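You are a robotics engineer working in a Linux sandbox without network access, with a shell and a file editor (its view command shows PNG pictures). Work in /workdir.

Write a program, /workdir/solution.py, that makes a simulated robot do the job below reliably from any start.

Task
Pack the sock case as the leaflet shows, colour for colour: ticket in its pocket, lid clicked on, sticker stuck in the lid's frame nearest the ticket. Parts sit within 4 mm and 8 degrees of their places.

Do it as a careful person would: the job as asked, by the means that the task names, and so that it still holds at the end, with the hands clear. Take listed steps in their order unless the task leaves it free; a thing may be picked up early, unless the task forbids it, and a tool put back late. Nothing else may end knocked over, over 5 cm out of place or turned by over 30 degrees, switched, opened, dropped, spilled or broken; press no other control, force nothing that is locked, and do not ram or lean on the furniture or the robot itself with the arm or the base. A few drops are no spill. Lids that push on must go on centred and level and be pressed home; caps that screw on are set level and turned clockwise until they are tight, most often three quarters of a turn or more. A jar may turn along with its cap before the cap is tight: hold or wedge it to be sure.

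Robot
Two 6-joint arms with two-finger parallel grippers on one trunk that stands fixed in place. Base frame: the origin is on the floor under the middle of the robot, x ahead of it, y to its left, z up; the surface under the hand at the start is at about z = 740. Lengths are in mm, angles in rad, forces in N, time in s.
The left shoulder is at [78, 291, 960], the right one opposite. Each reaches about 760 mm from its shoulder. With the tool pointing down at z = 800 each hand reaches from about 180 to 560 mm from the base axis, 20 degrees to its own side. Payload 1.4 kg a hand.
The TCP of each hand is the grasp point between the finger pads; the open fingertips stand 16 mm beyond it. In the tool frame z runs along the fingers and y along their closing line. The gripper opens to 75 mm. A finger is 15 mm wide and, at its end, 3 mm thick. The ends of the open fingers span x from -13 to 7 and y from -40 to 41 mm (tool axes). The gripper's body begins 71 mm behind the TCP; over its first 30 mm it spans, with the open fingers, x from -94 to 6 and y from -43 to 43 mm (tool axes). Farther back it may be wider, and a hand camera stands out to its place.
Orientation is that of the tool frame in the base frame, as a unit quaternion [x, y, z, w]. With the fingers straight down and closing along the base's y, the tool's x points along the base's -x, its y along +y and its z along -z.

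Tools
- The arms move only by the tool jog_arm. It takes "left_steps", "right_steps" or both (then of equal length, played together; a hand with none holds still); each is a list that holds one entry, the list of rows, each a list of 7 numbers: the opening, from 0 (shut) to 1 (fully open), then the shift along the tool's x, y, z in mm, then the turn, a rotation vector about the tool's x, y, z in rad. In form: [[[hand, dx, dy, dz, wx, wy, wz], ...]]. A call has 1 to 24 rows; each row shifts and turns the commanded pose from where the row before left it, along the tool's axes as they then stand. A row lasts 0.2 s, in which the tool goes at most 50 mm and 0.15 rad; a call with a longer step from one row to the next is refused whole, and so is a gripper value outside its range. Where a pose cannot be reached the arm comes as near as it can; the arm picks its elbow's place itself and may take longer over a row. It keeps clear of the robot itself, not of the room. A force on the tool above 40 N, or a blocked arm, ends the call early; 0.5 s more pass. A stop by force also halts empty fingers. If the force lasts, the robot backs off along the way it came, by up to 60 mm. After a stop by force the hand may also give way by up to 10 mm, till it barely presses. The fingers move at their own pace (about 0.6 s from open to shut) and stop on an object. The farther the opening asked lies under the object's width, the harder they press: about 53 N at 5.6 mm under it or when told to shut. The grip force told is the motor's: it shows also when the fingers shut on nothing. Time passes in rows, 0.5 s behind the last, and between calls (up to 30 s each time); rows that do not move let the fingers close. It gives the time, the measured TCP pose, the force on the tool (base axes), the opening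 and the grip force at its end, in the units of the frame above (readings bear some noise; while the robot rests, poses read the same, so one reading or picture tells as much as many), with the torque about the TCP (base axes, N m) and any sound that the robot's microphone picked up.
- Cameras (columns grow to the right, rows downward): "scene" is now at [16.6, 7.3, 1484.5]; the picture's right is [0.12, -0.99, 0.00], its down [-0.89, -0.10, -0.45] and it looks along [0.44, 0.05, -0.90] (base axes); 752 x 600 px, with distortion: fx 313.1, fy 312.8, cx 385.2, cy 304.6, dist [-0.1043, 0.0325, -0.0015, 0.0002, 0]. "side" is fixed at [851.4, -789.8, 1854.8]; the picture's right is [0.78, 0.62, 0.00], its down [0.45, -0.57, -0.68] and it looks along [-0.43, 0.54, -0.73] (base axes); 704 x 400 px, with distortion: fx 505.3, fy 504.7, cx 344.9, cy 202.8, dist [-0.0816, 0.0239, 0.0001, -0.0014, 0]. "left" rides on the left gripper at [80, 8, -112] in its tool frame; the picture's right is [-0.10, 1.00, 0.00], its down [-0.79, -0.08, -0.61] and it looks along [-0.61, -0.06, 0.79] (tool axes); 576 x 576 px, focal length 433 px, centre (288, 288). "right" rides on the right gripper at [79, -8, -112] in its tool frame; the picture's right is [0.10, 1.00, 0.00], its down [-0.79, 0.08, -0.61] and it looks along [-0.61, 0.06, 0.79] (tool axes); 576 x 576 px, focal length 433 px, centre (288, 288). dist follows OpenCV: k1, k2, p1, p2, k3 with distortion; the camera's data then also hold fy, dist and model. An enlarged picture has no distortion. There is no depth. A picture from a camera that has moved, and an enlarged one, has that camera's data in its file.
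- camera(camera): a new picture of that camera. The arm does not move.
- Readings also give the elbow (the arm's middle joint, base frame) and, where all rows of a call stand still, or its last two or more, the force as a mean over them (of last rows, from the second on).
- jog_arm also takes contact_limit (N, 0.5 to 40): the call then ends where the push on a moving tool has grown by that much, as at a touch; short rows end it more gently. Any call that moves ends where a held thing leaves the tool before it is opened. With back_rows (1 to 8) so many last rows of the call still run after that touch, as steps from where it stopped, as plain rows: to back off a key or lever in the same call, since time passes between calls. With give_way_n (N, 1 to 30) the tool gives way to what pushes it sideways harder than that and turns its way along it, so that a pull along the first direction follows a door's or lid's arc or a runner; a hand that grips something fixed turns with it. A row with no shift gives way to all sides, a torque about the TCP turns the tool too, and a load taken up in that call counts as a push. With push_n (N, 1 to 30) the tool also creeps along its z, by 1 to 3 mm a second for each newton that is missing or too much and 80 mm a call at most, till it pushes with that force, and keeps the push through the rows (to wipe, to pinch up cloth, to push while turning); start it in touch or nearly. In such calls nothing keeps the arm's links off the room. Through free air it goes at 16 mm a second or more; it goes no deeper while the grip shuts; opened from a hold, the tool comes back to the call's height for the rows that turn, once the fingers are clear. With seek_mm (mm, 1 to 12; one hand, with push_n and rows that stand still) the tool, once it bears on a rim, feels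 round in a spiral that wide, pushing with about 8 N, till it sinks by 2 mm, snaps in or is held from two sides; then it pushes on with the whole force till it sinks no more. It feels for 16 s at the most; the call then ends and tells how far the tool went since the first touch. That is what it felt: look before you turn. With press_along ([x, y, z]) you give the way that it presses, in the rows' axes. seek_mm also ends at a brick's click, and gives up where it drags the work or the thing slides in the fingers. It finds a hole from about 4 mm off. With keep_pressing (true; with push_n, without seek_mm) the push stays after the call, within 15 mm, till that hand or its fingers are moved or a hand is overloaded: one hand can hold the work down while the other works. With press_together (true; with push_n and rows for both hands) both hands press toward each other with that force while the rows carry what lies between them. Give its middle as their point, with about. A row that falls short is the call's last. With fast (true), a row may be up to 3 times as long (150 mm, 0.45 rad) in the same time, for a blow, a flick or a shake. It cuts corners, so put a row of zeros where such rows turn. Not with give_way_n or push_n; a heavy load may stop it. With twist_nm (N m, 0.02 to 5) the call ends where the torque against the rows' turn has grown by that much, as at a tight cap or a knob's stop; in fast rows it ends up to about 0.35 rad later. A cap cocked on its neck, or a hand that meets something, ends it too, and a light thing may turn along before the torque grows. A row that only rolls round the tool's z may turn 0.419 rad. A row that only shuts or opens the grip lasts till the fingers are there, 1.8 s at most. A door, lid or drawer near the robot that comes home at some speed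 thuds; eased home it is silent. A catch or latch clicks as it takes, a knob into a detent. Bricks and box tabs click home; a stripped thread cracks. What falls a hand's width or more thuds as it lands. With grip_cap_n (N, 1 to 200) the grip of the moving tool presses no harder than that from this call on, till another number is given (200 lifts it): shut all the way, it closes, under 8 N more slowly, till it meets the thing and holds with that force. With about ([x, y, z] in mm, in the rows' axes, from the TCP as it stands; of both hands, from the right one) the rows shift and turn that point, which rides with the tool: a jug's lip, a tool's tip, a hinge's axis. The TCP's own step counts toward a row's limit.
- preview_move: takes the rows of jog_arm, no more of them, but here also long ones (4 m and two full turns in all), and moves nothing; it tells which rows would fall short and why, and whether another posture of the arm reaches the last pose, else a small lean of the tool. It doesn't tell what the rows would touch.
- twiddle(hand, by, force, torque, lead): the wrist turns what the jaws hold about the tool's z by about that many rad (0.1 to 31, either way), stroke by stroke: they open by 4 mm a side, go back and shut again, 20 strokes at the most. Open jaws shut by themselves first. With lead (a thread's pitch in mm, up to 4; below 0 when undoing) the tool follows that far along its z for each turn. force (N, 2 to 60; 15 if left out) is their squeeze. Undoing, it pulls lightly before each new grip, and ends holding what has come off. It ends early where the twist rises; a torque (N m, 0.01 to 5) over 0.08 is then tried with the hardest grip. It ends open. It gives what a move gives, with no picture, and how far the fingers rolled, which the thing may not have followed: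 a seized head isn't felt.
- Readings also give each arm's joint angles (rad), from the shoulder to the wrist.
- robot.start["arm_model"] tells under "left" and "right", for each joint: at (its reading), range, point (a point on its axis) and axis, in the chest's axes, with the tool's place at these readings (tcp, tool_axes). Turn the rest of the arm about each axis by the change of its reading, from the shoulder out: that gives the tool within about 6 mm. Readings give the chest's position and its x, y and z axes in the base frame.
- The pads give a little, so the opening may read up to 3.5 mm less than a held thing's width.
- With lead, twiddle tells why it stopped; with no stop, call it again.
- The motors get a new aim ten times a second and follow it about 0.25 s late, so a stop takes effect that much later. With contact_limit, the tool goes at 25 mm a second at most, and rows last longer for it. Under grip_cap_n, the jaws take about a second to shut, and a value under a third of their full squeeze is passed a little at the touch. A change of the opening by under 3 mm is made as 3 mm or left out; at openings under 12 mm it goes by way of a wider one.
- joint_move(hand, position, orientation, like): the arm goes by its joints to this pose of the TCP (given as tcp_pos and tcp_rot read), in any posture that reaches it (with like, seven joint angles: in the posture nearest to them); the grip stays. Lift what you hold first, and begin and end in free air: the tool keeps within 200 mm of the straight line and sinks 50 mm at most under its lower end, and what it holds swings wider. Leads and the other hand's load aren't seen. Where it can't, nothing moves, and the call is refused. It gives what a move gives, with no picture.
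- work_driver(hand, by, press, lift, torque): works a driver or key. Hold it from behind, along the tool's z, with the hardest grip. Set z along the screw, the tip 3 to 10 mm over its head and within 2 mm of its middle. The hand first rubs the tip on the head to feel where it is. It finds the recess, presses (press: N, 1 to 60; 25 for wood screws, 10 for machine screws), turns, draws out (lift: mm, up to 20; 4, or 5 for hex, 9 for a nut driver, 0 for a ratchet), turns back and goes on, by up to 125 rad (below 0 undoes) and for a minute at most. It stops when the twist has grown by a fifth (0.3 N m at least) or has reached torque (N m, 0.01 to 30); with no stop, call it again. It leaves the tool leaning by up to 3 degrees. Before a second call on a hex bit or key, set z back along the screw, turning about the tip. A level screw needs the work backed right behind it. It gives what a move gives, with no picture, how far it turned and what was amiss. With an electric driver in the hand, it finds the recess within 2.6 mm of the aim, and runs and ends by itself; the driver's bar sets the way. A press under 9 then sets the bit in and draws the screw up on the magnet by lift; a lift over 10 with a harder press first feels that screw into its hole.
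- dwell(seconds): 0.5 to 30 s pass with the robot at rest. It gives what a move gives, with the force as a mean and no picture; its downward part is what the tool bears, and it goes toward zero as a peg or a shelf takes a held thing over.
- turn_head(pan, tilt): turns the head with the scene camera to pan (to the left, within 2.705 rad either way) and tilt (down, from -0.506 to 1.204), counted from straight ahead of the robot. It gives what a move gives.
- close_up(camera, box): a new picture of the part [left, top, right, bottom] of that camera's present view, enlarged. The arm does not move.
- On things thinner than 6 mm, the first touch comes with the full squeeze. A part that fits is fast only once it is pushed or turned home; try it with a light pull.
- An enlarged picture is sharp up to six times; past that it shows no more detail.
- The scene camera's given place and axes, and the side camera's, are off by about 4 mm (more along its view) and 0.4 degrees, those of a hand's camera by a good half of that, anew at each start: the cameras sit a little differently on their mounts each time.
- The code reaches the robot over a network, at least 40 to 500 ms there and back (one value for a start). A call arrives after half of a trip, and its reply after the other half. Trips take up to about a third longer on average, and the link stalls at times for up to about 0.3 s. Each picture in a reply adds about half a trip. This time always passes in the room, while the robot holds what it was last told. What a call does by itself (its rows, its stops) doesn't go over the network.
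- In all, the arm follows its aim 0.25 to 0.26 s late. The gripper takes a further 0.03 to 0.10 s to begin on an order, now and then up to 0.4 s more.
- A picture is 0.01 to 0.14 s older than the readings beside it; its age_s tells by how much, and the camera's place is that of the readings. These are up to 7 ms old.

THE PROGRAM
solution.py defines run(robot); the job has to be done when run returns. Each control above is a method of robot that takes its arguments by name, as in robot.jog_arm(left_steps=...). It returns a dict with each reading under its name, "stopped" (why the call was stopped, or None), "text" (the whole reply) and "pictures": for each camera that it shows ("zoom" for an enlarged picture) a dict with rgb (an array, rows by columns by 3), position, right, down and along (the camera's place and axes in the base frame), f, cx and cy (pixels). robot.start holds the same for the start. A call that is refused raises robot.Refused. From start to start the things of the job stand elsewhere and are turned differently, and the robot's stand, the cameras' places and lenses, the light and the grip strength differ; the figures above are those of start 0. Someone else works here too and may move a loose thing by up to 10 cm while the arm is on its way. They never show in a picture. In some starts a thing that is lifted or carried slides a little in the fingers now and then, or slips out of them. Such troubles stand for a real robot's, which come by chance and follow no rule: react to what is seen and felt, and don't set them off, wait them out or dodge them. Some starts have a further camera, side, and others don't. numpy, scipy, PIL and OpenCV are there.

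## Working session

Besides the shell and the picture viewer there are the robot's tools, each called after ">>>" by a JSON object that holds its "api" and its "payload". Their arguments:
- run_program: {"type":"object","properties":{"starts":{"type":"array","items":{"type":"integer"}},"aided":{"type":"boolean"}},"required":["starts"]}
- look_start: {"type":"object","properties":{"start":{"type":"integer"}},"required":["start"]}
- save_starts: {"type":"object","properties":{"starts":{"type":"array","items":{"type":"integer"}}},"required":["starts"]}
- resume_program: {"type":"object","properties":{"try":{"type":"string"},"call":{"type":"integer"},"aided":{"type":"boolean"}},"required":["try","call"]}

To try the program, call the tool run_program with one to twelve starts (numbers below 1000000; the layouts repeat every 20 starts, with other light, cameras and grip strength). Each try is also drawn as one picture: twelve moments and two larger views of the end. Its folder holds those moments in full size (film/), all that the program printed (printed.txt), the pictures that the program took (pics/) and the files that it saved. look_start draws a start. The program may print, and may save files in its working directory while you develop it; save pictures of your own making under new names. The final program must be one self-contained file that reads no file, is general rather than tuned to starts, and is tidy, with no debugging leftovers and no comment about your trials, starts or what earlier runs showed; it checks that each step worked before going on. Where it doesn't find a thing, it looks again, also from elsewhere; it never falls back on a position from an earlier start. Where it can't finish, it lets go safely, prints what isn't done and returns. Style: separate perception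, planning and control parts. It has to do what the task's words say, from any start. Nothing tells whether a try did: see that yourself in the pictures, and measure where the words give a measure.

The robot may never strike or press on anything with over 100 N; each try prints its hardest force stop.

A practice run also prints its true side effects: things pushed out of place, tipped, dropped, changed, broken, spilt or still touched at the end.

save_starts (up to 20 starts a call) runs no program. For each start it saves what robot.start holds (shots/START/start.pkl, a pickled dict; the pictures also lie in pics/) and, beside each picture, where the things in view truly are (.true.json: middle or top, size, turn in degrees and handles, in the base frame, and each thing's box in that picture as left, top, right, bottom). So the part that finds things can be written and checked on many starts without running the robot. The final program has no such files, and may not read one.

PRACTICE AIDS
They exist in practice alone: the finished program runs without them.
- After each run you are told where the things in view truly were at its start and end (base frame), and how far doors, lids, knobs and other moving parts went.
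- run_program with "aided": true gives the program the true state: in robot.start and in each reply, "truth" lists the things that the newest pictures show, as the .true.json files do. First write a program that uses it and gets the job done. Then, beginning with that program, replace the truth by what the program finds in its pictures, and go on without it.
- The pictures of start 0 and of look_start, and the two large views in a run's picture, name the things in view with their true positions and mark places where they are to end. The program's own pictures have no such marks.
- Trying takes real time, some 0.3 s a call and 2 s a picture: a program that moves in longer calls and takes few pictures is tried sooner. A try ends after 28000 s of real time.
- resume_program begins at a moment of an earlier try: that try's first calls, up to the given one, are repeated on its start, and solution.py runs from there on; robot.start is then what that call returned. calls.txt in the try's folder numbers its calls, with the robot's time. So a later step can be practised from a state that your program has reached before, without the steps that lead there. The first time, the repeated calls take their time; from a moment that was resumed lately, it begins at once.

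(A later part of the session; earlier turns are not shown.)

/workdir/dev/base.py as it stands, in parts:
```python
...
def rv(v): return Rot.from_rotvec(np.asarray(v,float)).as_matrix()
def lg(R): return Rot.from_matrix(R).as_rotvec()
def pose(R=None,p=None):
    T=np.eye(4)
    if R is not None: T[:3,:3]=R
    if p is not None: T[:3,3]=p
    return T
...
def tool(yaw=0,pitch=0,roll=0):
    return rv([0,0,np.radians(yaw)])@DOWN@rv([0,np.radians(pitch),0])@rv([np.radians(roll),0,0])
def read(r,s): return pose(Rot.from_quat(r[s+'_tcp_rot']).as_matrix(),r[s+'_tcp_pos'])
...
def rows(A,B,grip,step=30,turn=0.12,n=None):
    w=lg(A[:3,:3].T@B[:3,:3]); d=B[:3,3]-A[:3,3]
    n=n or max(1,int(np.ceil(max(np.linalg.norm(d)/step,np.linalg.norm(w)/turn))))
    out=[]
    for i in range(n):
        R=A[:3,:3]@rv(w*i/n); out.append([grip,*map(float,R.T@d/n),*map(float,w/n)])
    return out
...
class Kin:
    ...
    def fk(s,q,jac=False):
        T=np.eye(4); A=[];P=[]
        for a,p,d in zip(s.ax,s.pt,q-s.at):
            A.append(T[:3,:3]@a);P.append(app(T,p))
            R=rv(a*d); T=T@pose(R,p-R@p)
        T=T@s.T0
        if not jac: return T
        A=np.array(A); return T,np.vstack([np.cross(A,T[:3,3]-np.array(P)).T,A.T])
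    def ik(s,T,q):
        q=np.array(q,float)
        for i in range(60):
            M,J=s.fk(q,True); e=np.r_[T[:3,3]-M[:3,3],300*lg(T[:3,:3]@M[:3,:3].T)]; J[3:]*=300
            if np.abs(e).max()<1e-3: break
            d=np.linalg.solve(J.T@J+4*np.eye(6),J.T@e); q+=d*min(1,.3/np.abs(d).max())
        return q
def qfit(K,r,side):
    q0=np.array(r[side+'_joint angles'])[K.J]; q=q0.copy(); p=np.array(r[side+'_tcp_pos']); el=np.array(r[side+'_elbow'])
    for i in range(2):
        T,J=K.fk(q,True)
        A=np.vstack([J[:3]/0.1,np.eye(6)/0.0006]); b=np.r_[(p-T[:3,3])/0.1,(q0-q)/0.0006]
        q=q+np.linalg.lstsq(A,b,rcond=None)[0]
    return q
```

View /workdir/view/a.png

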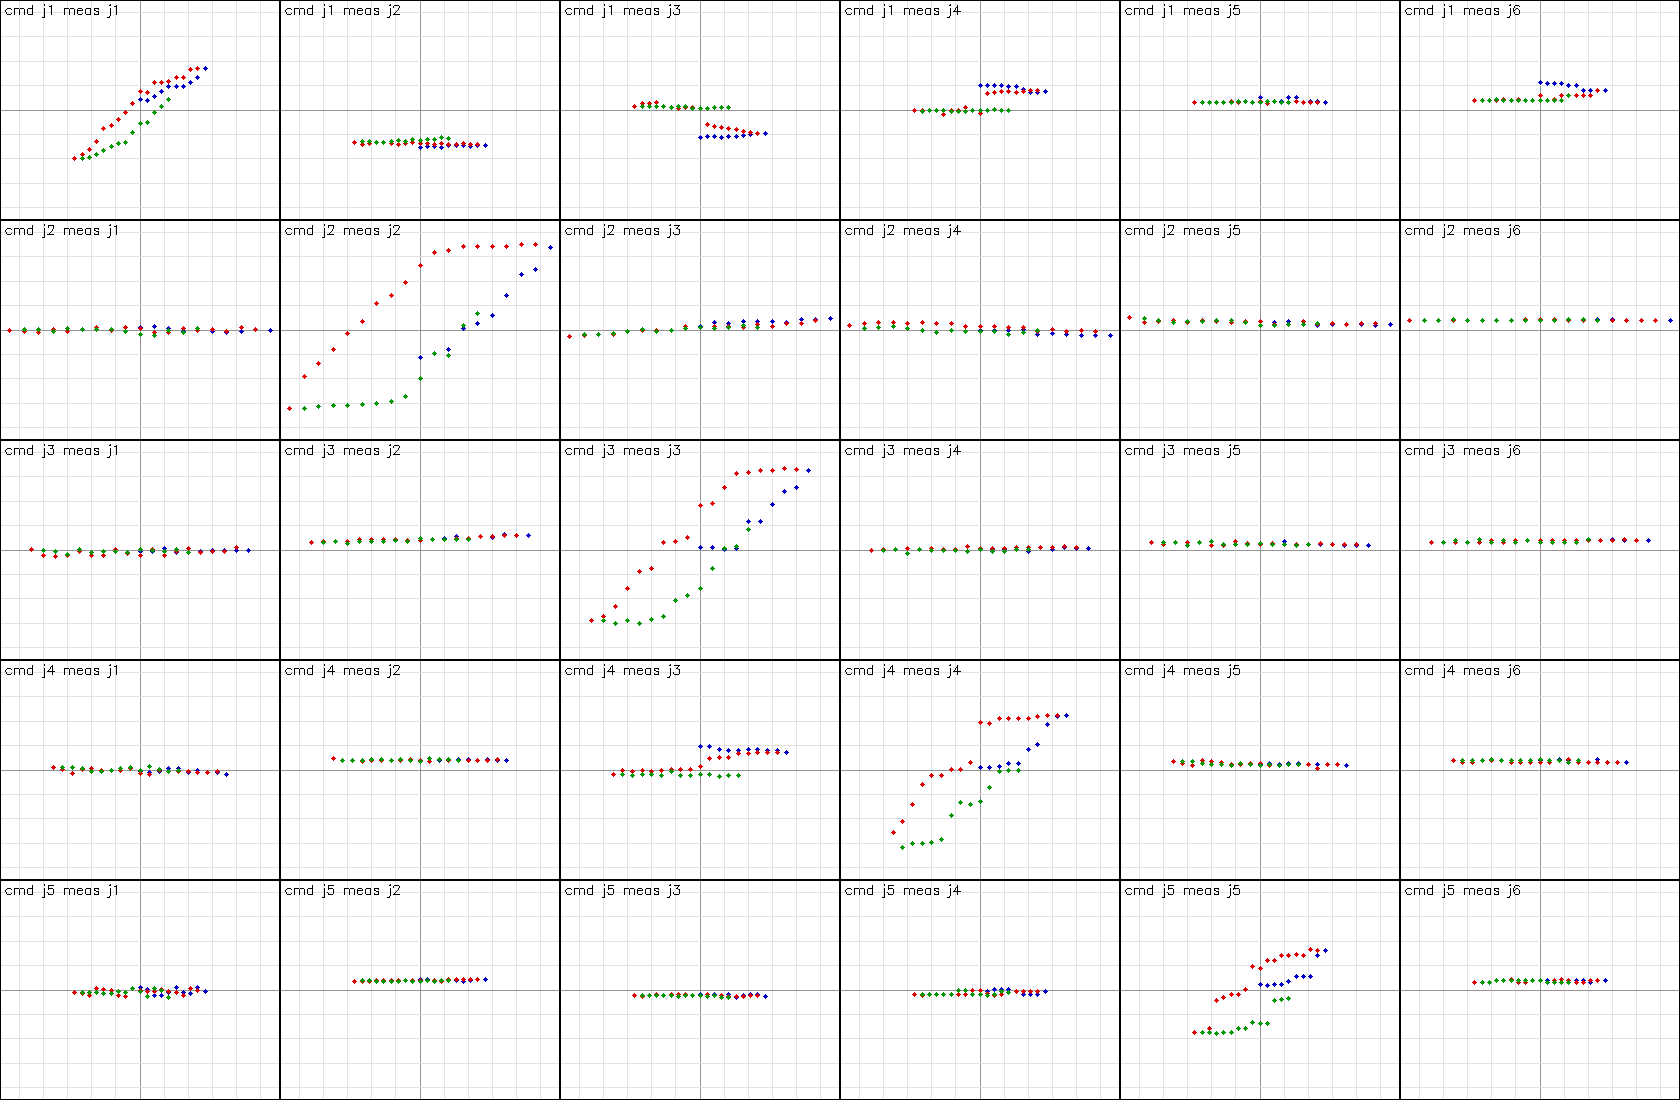

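```bash
cd /workdir/dev; cat > ctl.py <<'EOF'
PLAY=np.array([5.5,23,14,13,12,12])*1e-3
class Hand:
    def __init__(s,robot,side):
        s.robot=robot;s.side=side;s.K=Kin(robot.start,side);s.grip=1.
        s.take(robot.start); s.cmd=s.K.T0.copy()
    def take(s,r):
        s.r=r; s.q=qfit(s.K,r,s.side); s.T=s.K.fk(s.q); s.F=np.array(r[s.side+'_ft_force']); s.gap=r[s.side+'_finger_gap']
    def play(s,qs,**k):
        rw=[]
        for q in qs:
            q=np.clip(q,s.K.lim[:,0]+.025,s.K.lim[:,1]-.025)
            T=s.K.fk(q); rw+=rows(s.cmd,T,s.grip,48,.145); s.cmd=T
        for i in range(0,len(rw),24):
            r=s.robot.jog_arm(**{s.side+'_steps':[rw[i:i+24]]},**k); s.take(r)
            for l in r['text'].split('\n'):
                if 'reach' in l or 'stopped' in l or 'sound' in l: print('   !',l)
            if r['stopped']: s.cmd=s.T.copy(); break
        return r
    def move(s,T,step=30,turn=.12,**k):
        A=s.T; w=lg(A[:3,:3].T@T[:3,:3]); d=T[:3,3]-A[:3,3]
        n=max(1,int(np.ceil(max(np.linalg.norm(d)/step,np.linalg.norm(w)/turn))))
        q=s.q; qs=[]; at=s.q.copy(); sg=np.zeros(6)
        for i in range(1,n+1):
            q=s.K.ik(pose(A[:3,:3]@rv(w*i/n),A[:3,3]+d*i/n),q)
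            mv=np.abs(q-at)>.0015; sg[mv]=np.sign(q-at)[mv]; at[mv]=q[mv]
            qs.append(q+PLAY*sg)
        if ((q<s.K.lim[:,0]+.04)|(q>s.K.lim[:,1]-.04)).any() or np.abs(s.K.fk(q)-T).max()>.5: print('   LIMIT',T[:3,3],q); return None
        return s.play(qs+[qs[-1]]*3+[q],**k)
    def err(s,T): return np.r_[s.T[:3,3]-T[:3,3],np.degrees(lg(s.T[:3,:3]@T[:3,:3].T))]
EOF
cat > e4.py <<'EOF'
def run(robot):
    L=Hand(robot,'left');R=Hand(robot,'right'); log=[]
    def snap(H,T,zoom=False):
        if H.move(T) is None: return
        e=[H.err(T)]
        H.move(T); e.append(H.err(T))
        print(H.side,T[:3,3],*e)
        p=robot.camera(camera=H.side)['pictures'][H.side]
        z=[robot.close_up(camera=H.side,box=b)['pictures']['zoom'] for b in ([0,0,288,288],[288,0,576,288],[144,200,432,488])] if zoom else []
        log.append(dict(side=H.side,q=H.q,T=H.T,pic=p,zoom=z))
    L.move(pose(tool(),[330,400,960])); R.move(pose(tool(),[330,-420,960]))
    sc=[robot.camera(camera='scene')['pictures']['scene']]
    for b in ([345,230,475,335],[345,230,415,285],[405,230,475,285],[345,280,415,335],[405,280,475,335],[375,312,445,362],[465,250,585,330],[470,310,580,390]):
        sc.append(robot.close_up(camera='scene',box=b)['pictures']['zoom'])
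    sc.append(robot.camera(camera='side')['pictures']['side'])
    for b in ([350,195,470,295],[320,180,400,250],[245,240,400,400]):
        sc.append(robot.close_up(camera='side',box=b)['pictures']['zoom'])
    for yaw,pitch,p,z in [(0,0,[380,-110,900],0),(0,0,[400,-20,870],1),(0,10,[380,0,860],0),(0,20,[440,-20,860],1),(0,20,[360,-20,830],1),(45,10,[400,-60,880],1),(90,0,[430,-100,860],1),(90,20,[430,-60,860],1),(90,20,[430,20,860],0),(90,10,[400,-100,900],0),
                          (90,0,[430,-330,860],1),(90,0,[320,-330,860],1),(90,0,[270,-330,860],1),(0,0,[300,-310,880],1),(0,0,[420,-310,880],1),(0,0,[330,-420,960],0)]:
        snap(R,pose(tool(yaw,pitch),p),z)
    for yaw,pitch,p,z in [(0,0,[380,100,900],0),(0,10,[400,0,870],1),(-45,10,[400,40,880],0),(-90,0,[430,70,860],1),(-90,20,[430,20,860],0),(-90,20,[400,-40,860],0),(-90,0,[290,40,880],1),(-90,30,[290,40,870],1),(0,0,[330,200,900],1)]:
        snap(L,pose(tool(yaw,pitch),p),z)
    pickle.dump((robot.start,sc,log),open('log.pkl','wb'))
EOF
python3 -c "
from base import *
print(tool(0,20), tool(90,20))"
cat base.py ctl.py e4.py > ../solution.py
```

```text
[[-0.94  0.   -0.34]
 [ 0.    1.    0.  ]
 [ 0.34  0.   -0.94]] [[-0.   -1.   -0.  ]
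 [-0.94  0.   -0.34]
 [ 0.34  0.   -0.94]]
```

```bash
cd /workdir/dev; sed -i 's/rv(\[0,np.radians(pitch),0\])/rv([0,-np.radians(pitch),0])/' base.py; cat base.py ctl.py e4.py > ../solution.py
```

```text
(no output)
```

>>> {"api": "run_program", "payload": {"starts": [0]}}

```text
start 0: the program ran to its end; ended at 181 s after 138 calls; force stops 0; side effects: none; picture: runs/007_start0/film.png
truly, at the start (base frame, mm): long divider middle [346.0, -310.0, 774.0], turned -90.0 degrees; long divider middle [321.0, -310.0, 774.0], turned -90.0 degrees; short divider middle [296.0, -310.0, 774.0], turned -90.0 degrees; short divider middle [271.0, -310.0, 774.0], turned -90.0 degrees; short divider middle [246.0, -310.0, 774.0], turned -90.0 degrees; pink ticket middle [221.0, -310.0, 786.0], turned -90.0 degrees; teal rolled face cloth middle [297.0, 288.0, 782.0], turned -4.0 degrees; white rolled face cloth middle [447.0, 164.0, 782.0], turned -164.0 degrees; white rolled face cloth middle [499.0, 368.0, 782.0], turned 179.0 degrees; teal rolled face cloth middle [321.0, 367.0, 782.0], turned -179.0 degrees; red sock roll middle [415.0, 246.0, 782.0], turned 98.0 degrees; yellow sock roll middle [540.0, 285.0, 782.0], turned 10.0 degrees; red sock roll middle [415.0, 410.0, 782.0], turned -168.0 degrees; yellow sock roll middle [415.0, 328.0, 782.0], turned -121.0 degrees; black sock roll middle [258.0, 81.0, 782.0], turned 27.0 degrees; black sock roll middle [302.0, 176.0, 782.0], turned -7.0 degrees
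truly, at the end (base frame, mm): long divider middle [346.0, -310.0, 774.0], turned -90.0 degrees; long divider middle [321.0, -310.0, 774.0], turned -90.0 degrees; short divider middle [296.0, -310.0, 774.0], turned -90.0 degrees; short divider middle [271.0, -310.0, 774.0], turned -90.0 degrees; short divider middle [246.0, -310.0, 774.0], turned -90.0 degrees; pink ticket middle [221.0, -310.0, 786.0], turned -90.0 degrees; teal rolled face cloth middle [297.0, 288.0, 782.0], turned -4.0 degrees; white rolled face cloth middle [447.0, 164.0, 782.0], turned -164.0 degrees; white rolled face cloth middle [499.0, 368.0, 782.0], turned 179.0 degrees; teal rolled face cloth middle [321.0, 367.0, 782.0], turned -179.0 degrees; red sock roll middle [415.0, 246.0, 782.0], turned 98.0 degrees; yellow sock roll middle [540.0, 285.0, 782.0], turned 10.0 degrees; red sock roll middle [415.0, 410.0, 782.0], turned -168.0 degrees; yellow sock roll middle [415.0, 328.0, 782.0], turned -121.0 degrees; black sock roll middle [258.0, 81.0, 782.0], turned 27.0 degrees; black sock roll middle [302.0, 176.0, 782.0], turned -7.0 degrees
right [ 380. -110.  900.] [-1.3  -1.61 -0.22 -0.27  0.25  0.13] [-0.19  0.02 -0.08  0.23  0.02 -0.  ]
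right [400. -20. 870.] [-1.18 -0.01 -1.47 -0.33  0.26  0.14] [-0.77  0.22 -3.09  0.03  0.33  0.01]
right [380.   0. 860.] [-1.45  0.61 -1.72 -0.02  0.27  0.3 ] [-0.07 -1.86 -1.55 -0.21  0.29 -0.03]
right [440. -20. 860.] [-0.94 -0.17 -0.84 -0.1   0.09 -0.09] [ 0.2   0.93  0.66  0.07 -0.14 -0.01]
right [360. -20. 830.] [-0.96 -0.23 -4.02 -0.14  0.14  0.16] [-0.58 -0.96 -2.14 -0.33  0.35 -0.06]
right [400. -60. 880.] [-1.38 -0.59 -1.53 -0.16  0.21 -0.17] [-1.55 -0.61 -1.36 -0.2   0.21  0.15]
right [ 430. -100.  860.] [-1.16 -1.41 -0.62 -0.25  0.02 -0.22] [-2.   -1.53 -2.06 -0.33  0.47  0.13]
right [430. -60. 860.] [-1.89 -0.78 -3.14 -0.22  0.19  0.02] [-2.86 -0.52 -2.63 -0.12  0.46  0.07]
right [430.  20. 860.] [-3.01 -1.01 -1.15 -0.17  0.15  0.16] [-2.74 -1.1  -1.57 -0.28  0.28  0.14]
right [ 400. -100.  900.] [-1.58 -1.8  -1.39 -0.21  0.06 -0.  ] [-1.98 -1.68 -2.4  -0.25  0.33 -0.11]
right [ 430. -330.  860.] [-1.26 -1.33 -1.32 -0.13  0.4  -0.26] [ 0.95 -0.61 -0.99  0.11 -0.14 -0.25]
right [ 320. -330.  860.] [-0.92 -1.89 -0.49 -0.08 -0.23  0.07] [-2.95 -0.29 -3.53  0.17  0.88  0.  ]
right [ 270. -330.  860.] [-0.97 -0.12 -1.3  -0.14  0.15 -0.21] [-0.52 -0.6  -0.24 -0.03 -0.01 -0.18]
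right [ 300. -310.  880.] [-3.1  -0.57 -2.58 -0.08  0.56  0.09] [-1.93 -0.01 -1.29  0.11  0.16 -0.11]
right [ 420. -310.  880.] [-1.72 -1.18 -2.82 -0.01  0.38 -0.24] [-2.07 -1.1  -2.34  0.    0.49 -0.23]
right [ 330. -420.  960.] [ 0.12  0.09 -1.13 -0.27  0.12 -0.4 ] [ 0.39  1.1  -1.3   0.12  0.03 -0.16]
left [380. 100. 900.] [-2.75  0.62 -0.8   0.08  0.36 -0.16] [-2.51  0.69 -0.75 -0.02  0.4  -0.21]
left [400.   0. 870.] [-3.21  1.37 -1.56  0.2   0.46 -0.03] [-3.61  1.1  -1.52  0.24  0.48 -0.09]
left [400.  40. 880.] [ 0.31  0.84 -1.39  0.4   0.21  0.03] [-0.02  0.32 -1.3   0.4   0.19 -0.05]
left [430.  70. 860.] [-1.27 -0.44 -1.    0.01  0.37 -0.1 ] [-1.06 -0.58 -0.74 -0.07  0.27 -0.11]
left [430.  20. 860.] [-1.26  1.01 -2.91  0.34  0.2   0.01] [-1.19  0.67 -0.15  0.34  0.21 -0.02]
left [400. -40. 860.] [-1.8   1.34 -1.49  0.35  0.22 -0.01] [-0.59 -0.5   1.03 -0.12  0.03 -0.04]
left [290.  40. 880.] [-1.63  1.23  1.49 -0.22  0.11  0.11] [-1.88  1.77 -1.92  0.39  0.27 -0.18]
left [290.  40. 870.] [-0.52  0.93  1.41  0.36 -0.17 -0.14] [-1.08  0.99 -2.31  0.67  0.44  0.36]
left [330. 200. 900.] [-3.01 -1.2  -1.85  0.14  0.76 -0.11] [-1.03 -0.12  0.7   0.11 -0.11 -0.38]
```

```bash
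cd /workdir; d=$(ls -d runs/*|tail -1); cat $d/printed.txt; ls $d/pics/*.png | xargs -n1 basename | tr '\n' ' '
```

```text
right [ 380. -110.  900.] [-1.3  -1.61 -0.22 -0.27  0.25  0.13] [-0.19  0.02 -0.08  0.23  0.02 -0.  ]
right [400. -20. 870.] [-1.18 -0.01 -1.47 -0.33  0.26  0.14] [-0.77  0.22 -3.09  0.03  0.33  0.01]
right [380.   0. 860.] [-1.45  0.61 -1.72 -0.02  0.27  0.3 ] [-0.07 -1.86 -1.55 -0.21  0.29 -0.03]
right [440. -20. 860.] [-0.94 -0.17 -0.84 -0.1   0.09 -0.09] [ 0.2   0.93  0.66  0.07 -0.14 -0.01]
right [360. -20. 830.] [-0.96 -0.23 -4.02 -0.14  0.14  0.16] [-0.58 -0.96 -2.14 -0.33  0.35 -0.06]
right [400. -60. 880.] [-1.38 -0.59 -1.53 -0.16  0.21 -0.17] [-1.55 -0.61 -1.36 -0.2   0.21  0.15]
right [ 430. -100.  860.] [-1.16 -1.41 -0.62 -0.25  0.02 -0.22] [-2.   -1.53 -2.06 -0.33  0.47  0.13]
right [430. -60. 860.] [-1.89 -0.78 -3.14 -0.22  0.19  0.02] [-2.86 -0.52 -2.63 -0.12  0.46  0.07]
right [430.  20. 860.] [-3.01 -1.01 -1.15 -0.17  0.15  0.16] [-2.74 -1.1  -1.57 -0.28  0.28  0.14]
right [ 400. -100.  900.] [-1.58 -1.8  -1.39 -0.21  0.06 -0.  ] [-1.98 -1.68 -2.4  -0.25  0.33 -0.11]
right [ 430. -330.  860.] [-1.26 -1.33 -1.32 -0.13  0.4  -0.26] [ 0.95 -0.61 -0.99  0.11 -0.14 -0.25]
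right [ 320. -330.  860.] [-0.92 -1.89 -0.49 -0.08 -0.23  0.07] [-2.95 -0.29 -3.53  0.17  0.88  0.  ]
right [ 270. -330.  860.] [-0.97 -0.12 -1.3  -0.14  0.15 -0.21] [-0.52 -0.6  -0.24 -0.03 -0.01 -0.18]
right [ 300. -310.  880.] [-3.1  -0.57 -2.58 -0.08  0.56  0.09] [-1.93 -0.01 -1.29  0.11  0.16 -0.11]
right [ 420. -310.  880.] [-1.72 -1.18 -2.82 -0.01  0.38 -0.24] [-2.07 -1.1  -2.34  0.    0.49 -0.23]
right [ 330. -420.  960.] [ 0.12  0.09 -1.13 -0.27  0.12 -0.4 ] [ 0.39  1.1  -1.3   0.12  0.03 -0.16]
left [380. 100. 900.] [-2.75  0.62 -0.8   0.08  0.36 -0.16] [-2.51  0.69 -0.75 -0.02  0.4  -0.21]
left [400.   0. 870.] [-3.21  1.37 -1.56  0.2   0.46 -0.03] [-3.61  1.1  -1.52  0.24  0.48 -0.09]
left [400.  40. 880.] [ 0.31  0.84 -1.39  0.4   0.21  0.03] [-0.02  0.32 -1.3   0.4   0.19 -0.05]
left [430.  70. 860.] [-1.27 -0.44 -1.    0.01  0.37 -0.1 ] [-1.06 -0.58 -0.74 -0.07  0.27 -0.11]
left [430.  20. 860.] [-1.26  1.01 -2.91  0.34  0.2   0.01] [-1.19  0.67 -0.15  0.34  0.21 -0.02]
left [400. -40. 860.] [-1.8   1.34 -1.49  0.35  0.22 -0.01] [-0.59 -0.5   1.03 -0.12  0.03 -0.04]
left [290.  40. 880.] [-1.63  1.23  1.49 -0.22  0.11  0.11] [-1.88  1.77 -1.92  0.39  0.27 -0.18]
left [290.  40. 870.] [-0.52  0.93  1.41  0.36 -0.17 -0.14] [-1.08  0.99 -2.31  0.67  0.44  0.36]
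left [330. 200. 900.] [-3.01 -1.2  -1.85  0.14  0.76 -0.11] [-1.03 -0.12  0.7   0.11 -0.11 -0.38]
000_left.png 000_right.png 000_scene.png 000_side.png 004_scene.png 005_zoom.png 006_zoom.png 007_zoom.png 008_zoom.png 009_zoom.png 010_zoom.png 011_zoom.png 012_zoom.png 013_side.png 015_zoom.png 016_zoom.png 017_zoom.png 021_right.png 025_right.png 026_zoom.png 027_zoom.png 028_zoom.png 032_right.png 036_right.png 037_zoom.png 038_zoom.png 039_zoom.png 043_right.png 044_zoom.png 045_zoom.png 046_zoom.png 050_right.png 051_zoom.png 052_zoom.png 053_zoom.png 057_right.png 058_zoom.png 059_zoom.png 060_zoom.png 064_right.png 065_zoom.png 066_zoom.png 067_zoom.png 071_right.png 075_right.png 079_right.png 080_zoom.png 081_zoom.png 082_zoom.png 086_right.png 087_zoom.png 088_zoom.png 089_zoom.png 093_right.png 094_zoom.png 095_zoom.png 096_zoom.png 100_right.png 101_zoom.png 102_zoom.png 103_zoom.png 107_right.png 108_zoom.png 109_zoom.png 110_zoom.png 114_right.png 118_left.png 122_left.png 123_zoom.png 124_zoom.png 125_zoom.png 129_left.png 132_left.png 133_zoom.png 134_zoom.png 135_zoom.png 139_left.png 143_left.png 146_left.png 147_zoom.png 148_zoom.png 149_zoom.png 153_left.png 154_zoom.png 155_zoom.png 156_zoom.png 160_left.png 161_zoom.png 162_zoom.png 163_zoom.png 
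```

```bash
cd /workdir; cat > dev/mont.py <<'EOF'
import sys,cv2,numpy as np,glob
def mont(ims,cols,h=None):
    h=h or ims[0].shape[0]
    ims=[cv2.resize(i,(int(i.shape[1]*h/i.shape[0]),h),interpolation=cv2.INTER_AREA if h<i.shape[0] else cv2.INTER_CUBIC) for i in ims]
    R=[np.hstack(ims[i:i+cols]) for i in range(0,len(ims),cols)]; w=max(r.shape[1] for r in R)
    return np.vstack([np.pad(r,((0,0),(0,w-r.shape[1]),(0,0))) for r in R])
if __name__=='__main__':
    d,cols,h=sys.argv[1],int(sys.argv[2]),int(sys.argv[3]); ims=[]
    d=glob.glob(f'/workdir/runs/{d}*')[0]
    for n in sys.argv[4:]:
        f=(glob.glob(f'{d}/pics/{int(n):03d}_*.png') if n.isdigit() else glob.glob(f'{d}/{n}'))[0]; im=cv2.imread(f); cv2.putText(im,n,(4,18),0,.6,(0,255,255),2); ims.append(im)
    cv2.imwrite('/workdir/view/a.png',mont(ims,cols,h))
EOF
python3 dev/mont.py 007 3 576 36 43 50 57 58 59 60 44 45
```

```text
(no output)
```

View /workdir/view/a.png

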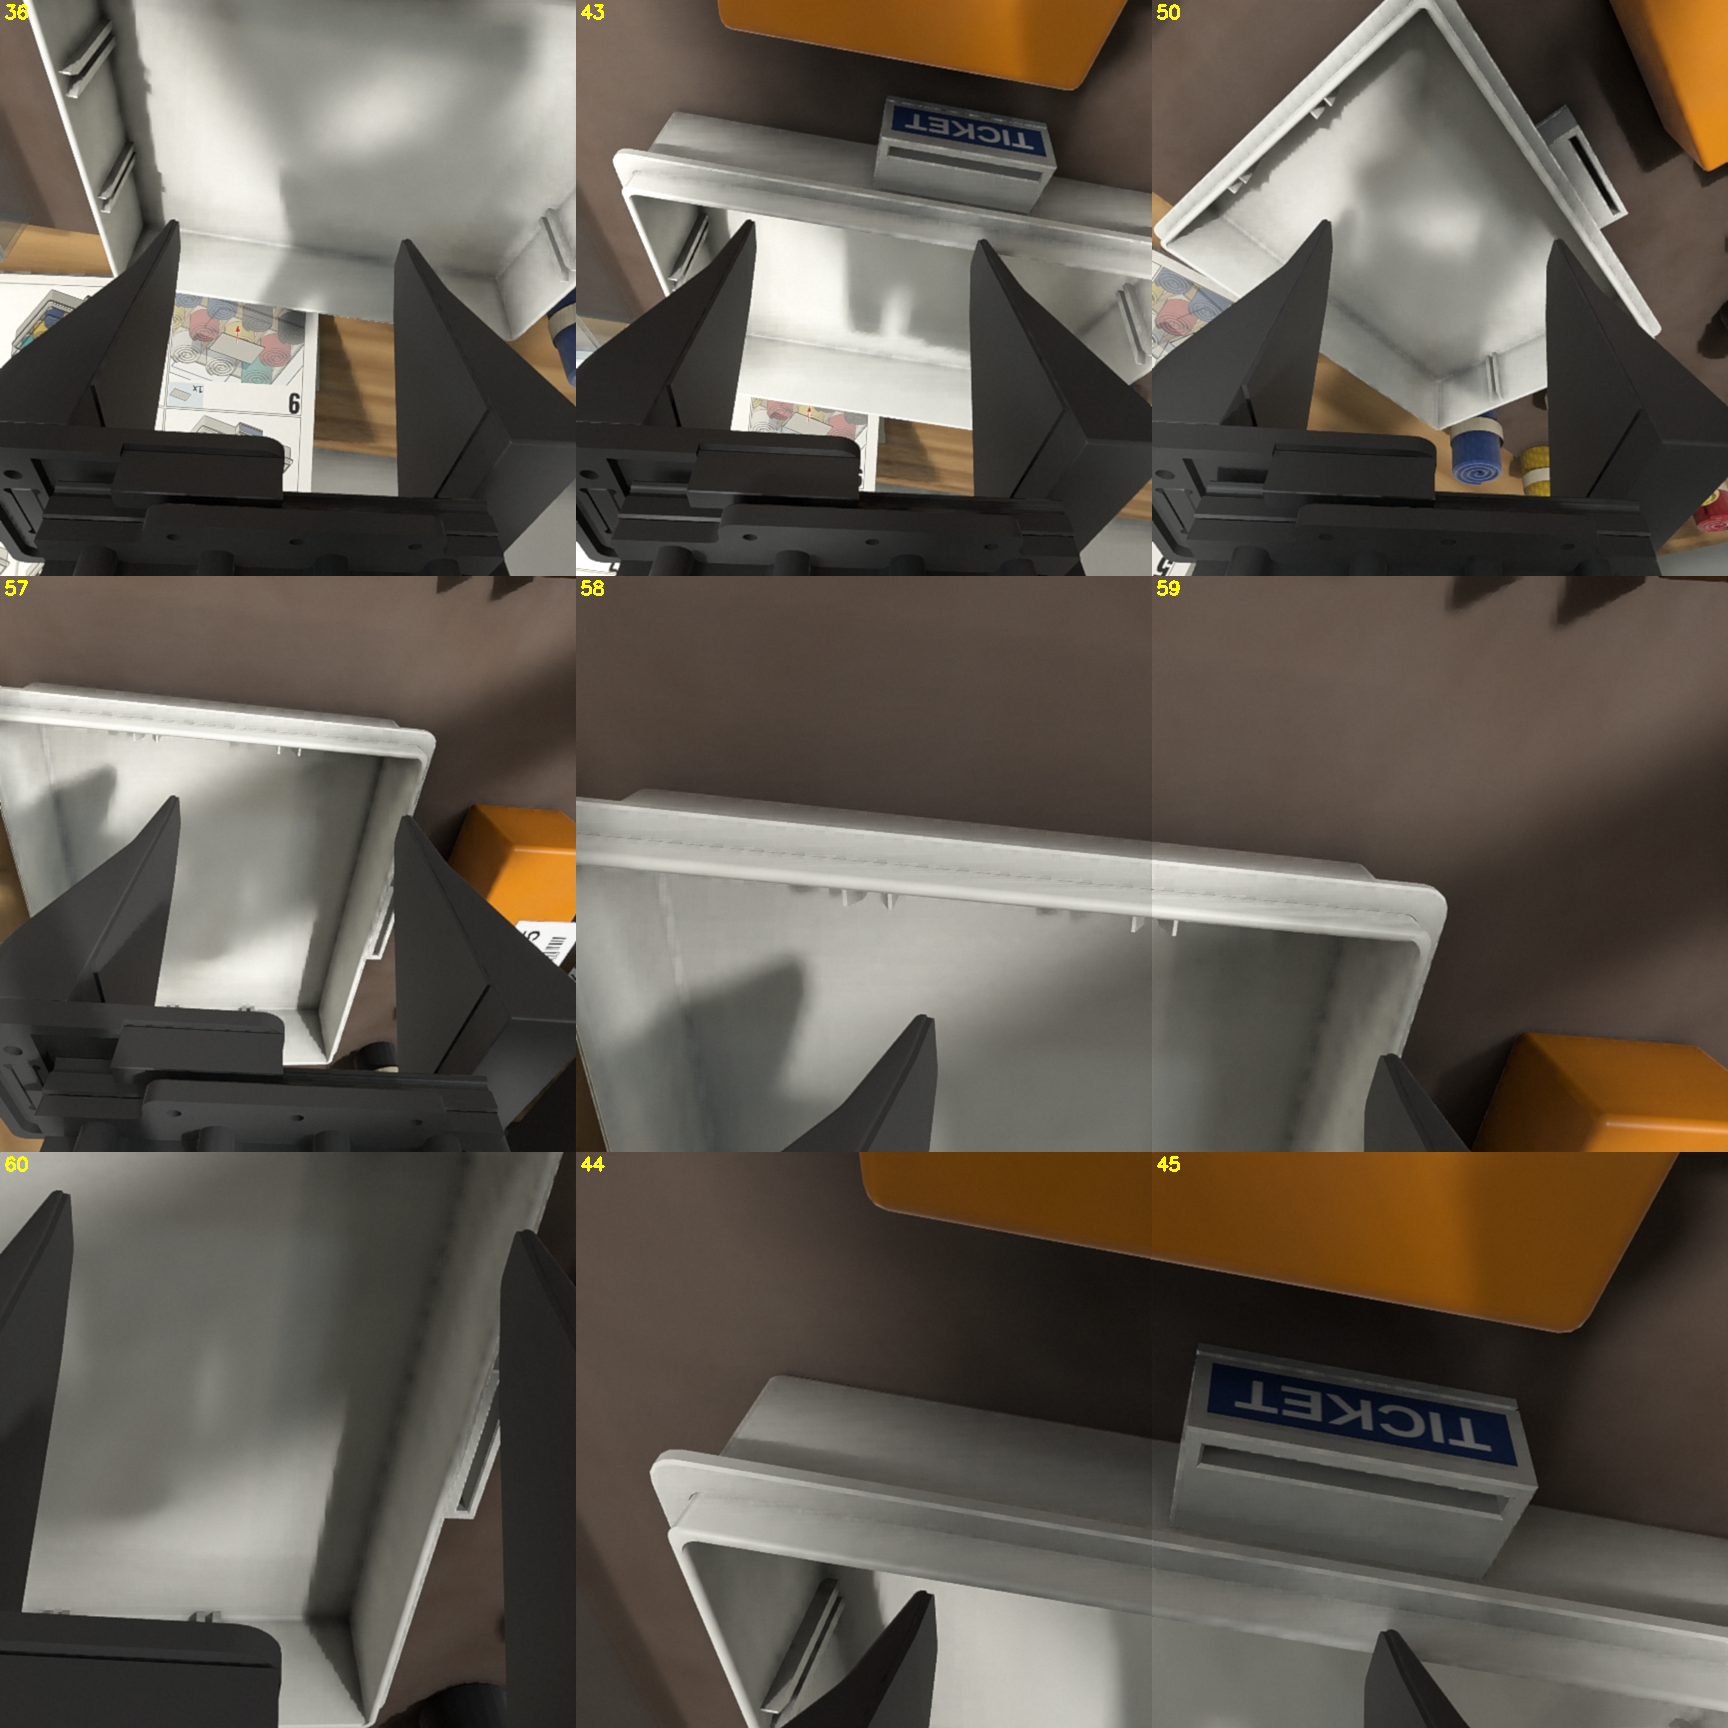

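```bash
cd /workdir; python3 dev/mont.py 007 3 576 79 86 93 100 107 146 153 156 160
```

```text
(no output)
```

View /workdir/view/a.png

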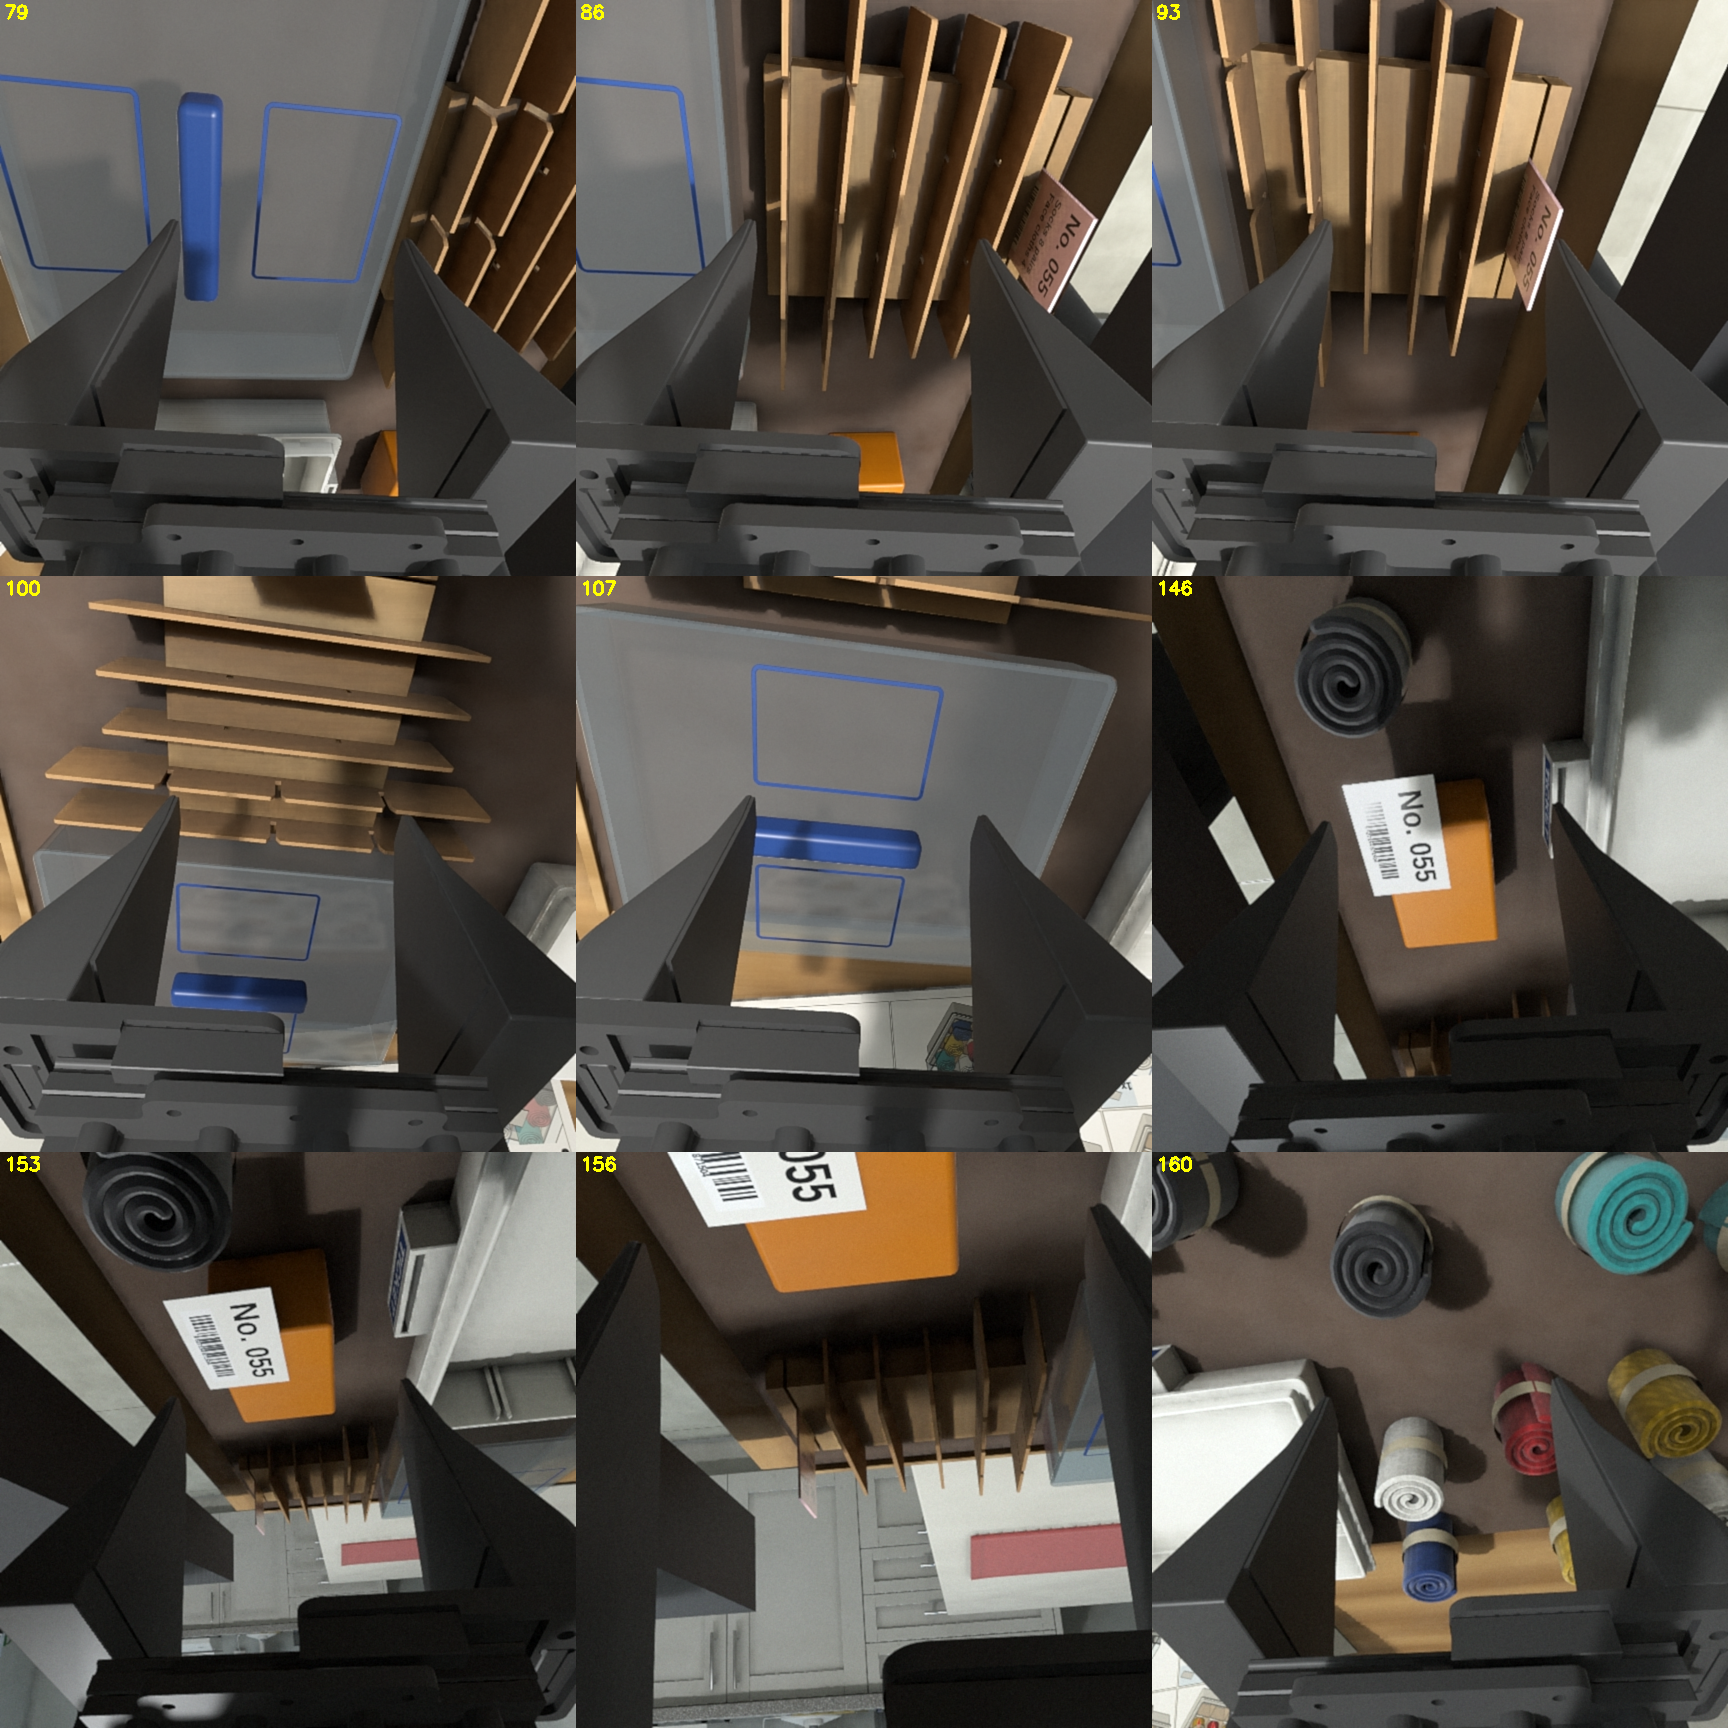

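```bash
cd /workdir; python3 - <<'EOF'
import cv2,numpy as np
p='runs/007_start0/pics/'
ims=[cv2.imread(p+f'{i:03d}_zoom.png') for i in (5,15,11,17,10,16)]
print([i.shape for i in ims])
out=np.zeros((1800,1520,3),np.uint8)
for k,i in enumerate(ims):
    y,x=600*(k//2),760*(k%2); out[y:y+i.shape[0],x:x+i.shape[1]]=i
cv2.imwrite('view/a.png',out)
EOF
```

```text
[(599, 752, 3), (397, 704, 3), (599, 752, 3), (397, 704, 3), (599, 752, 3), (397, 704, 3)]
```

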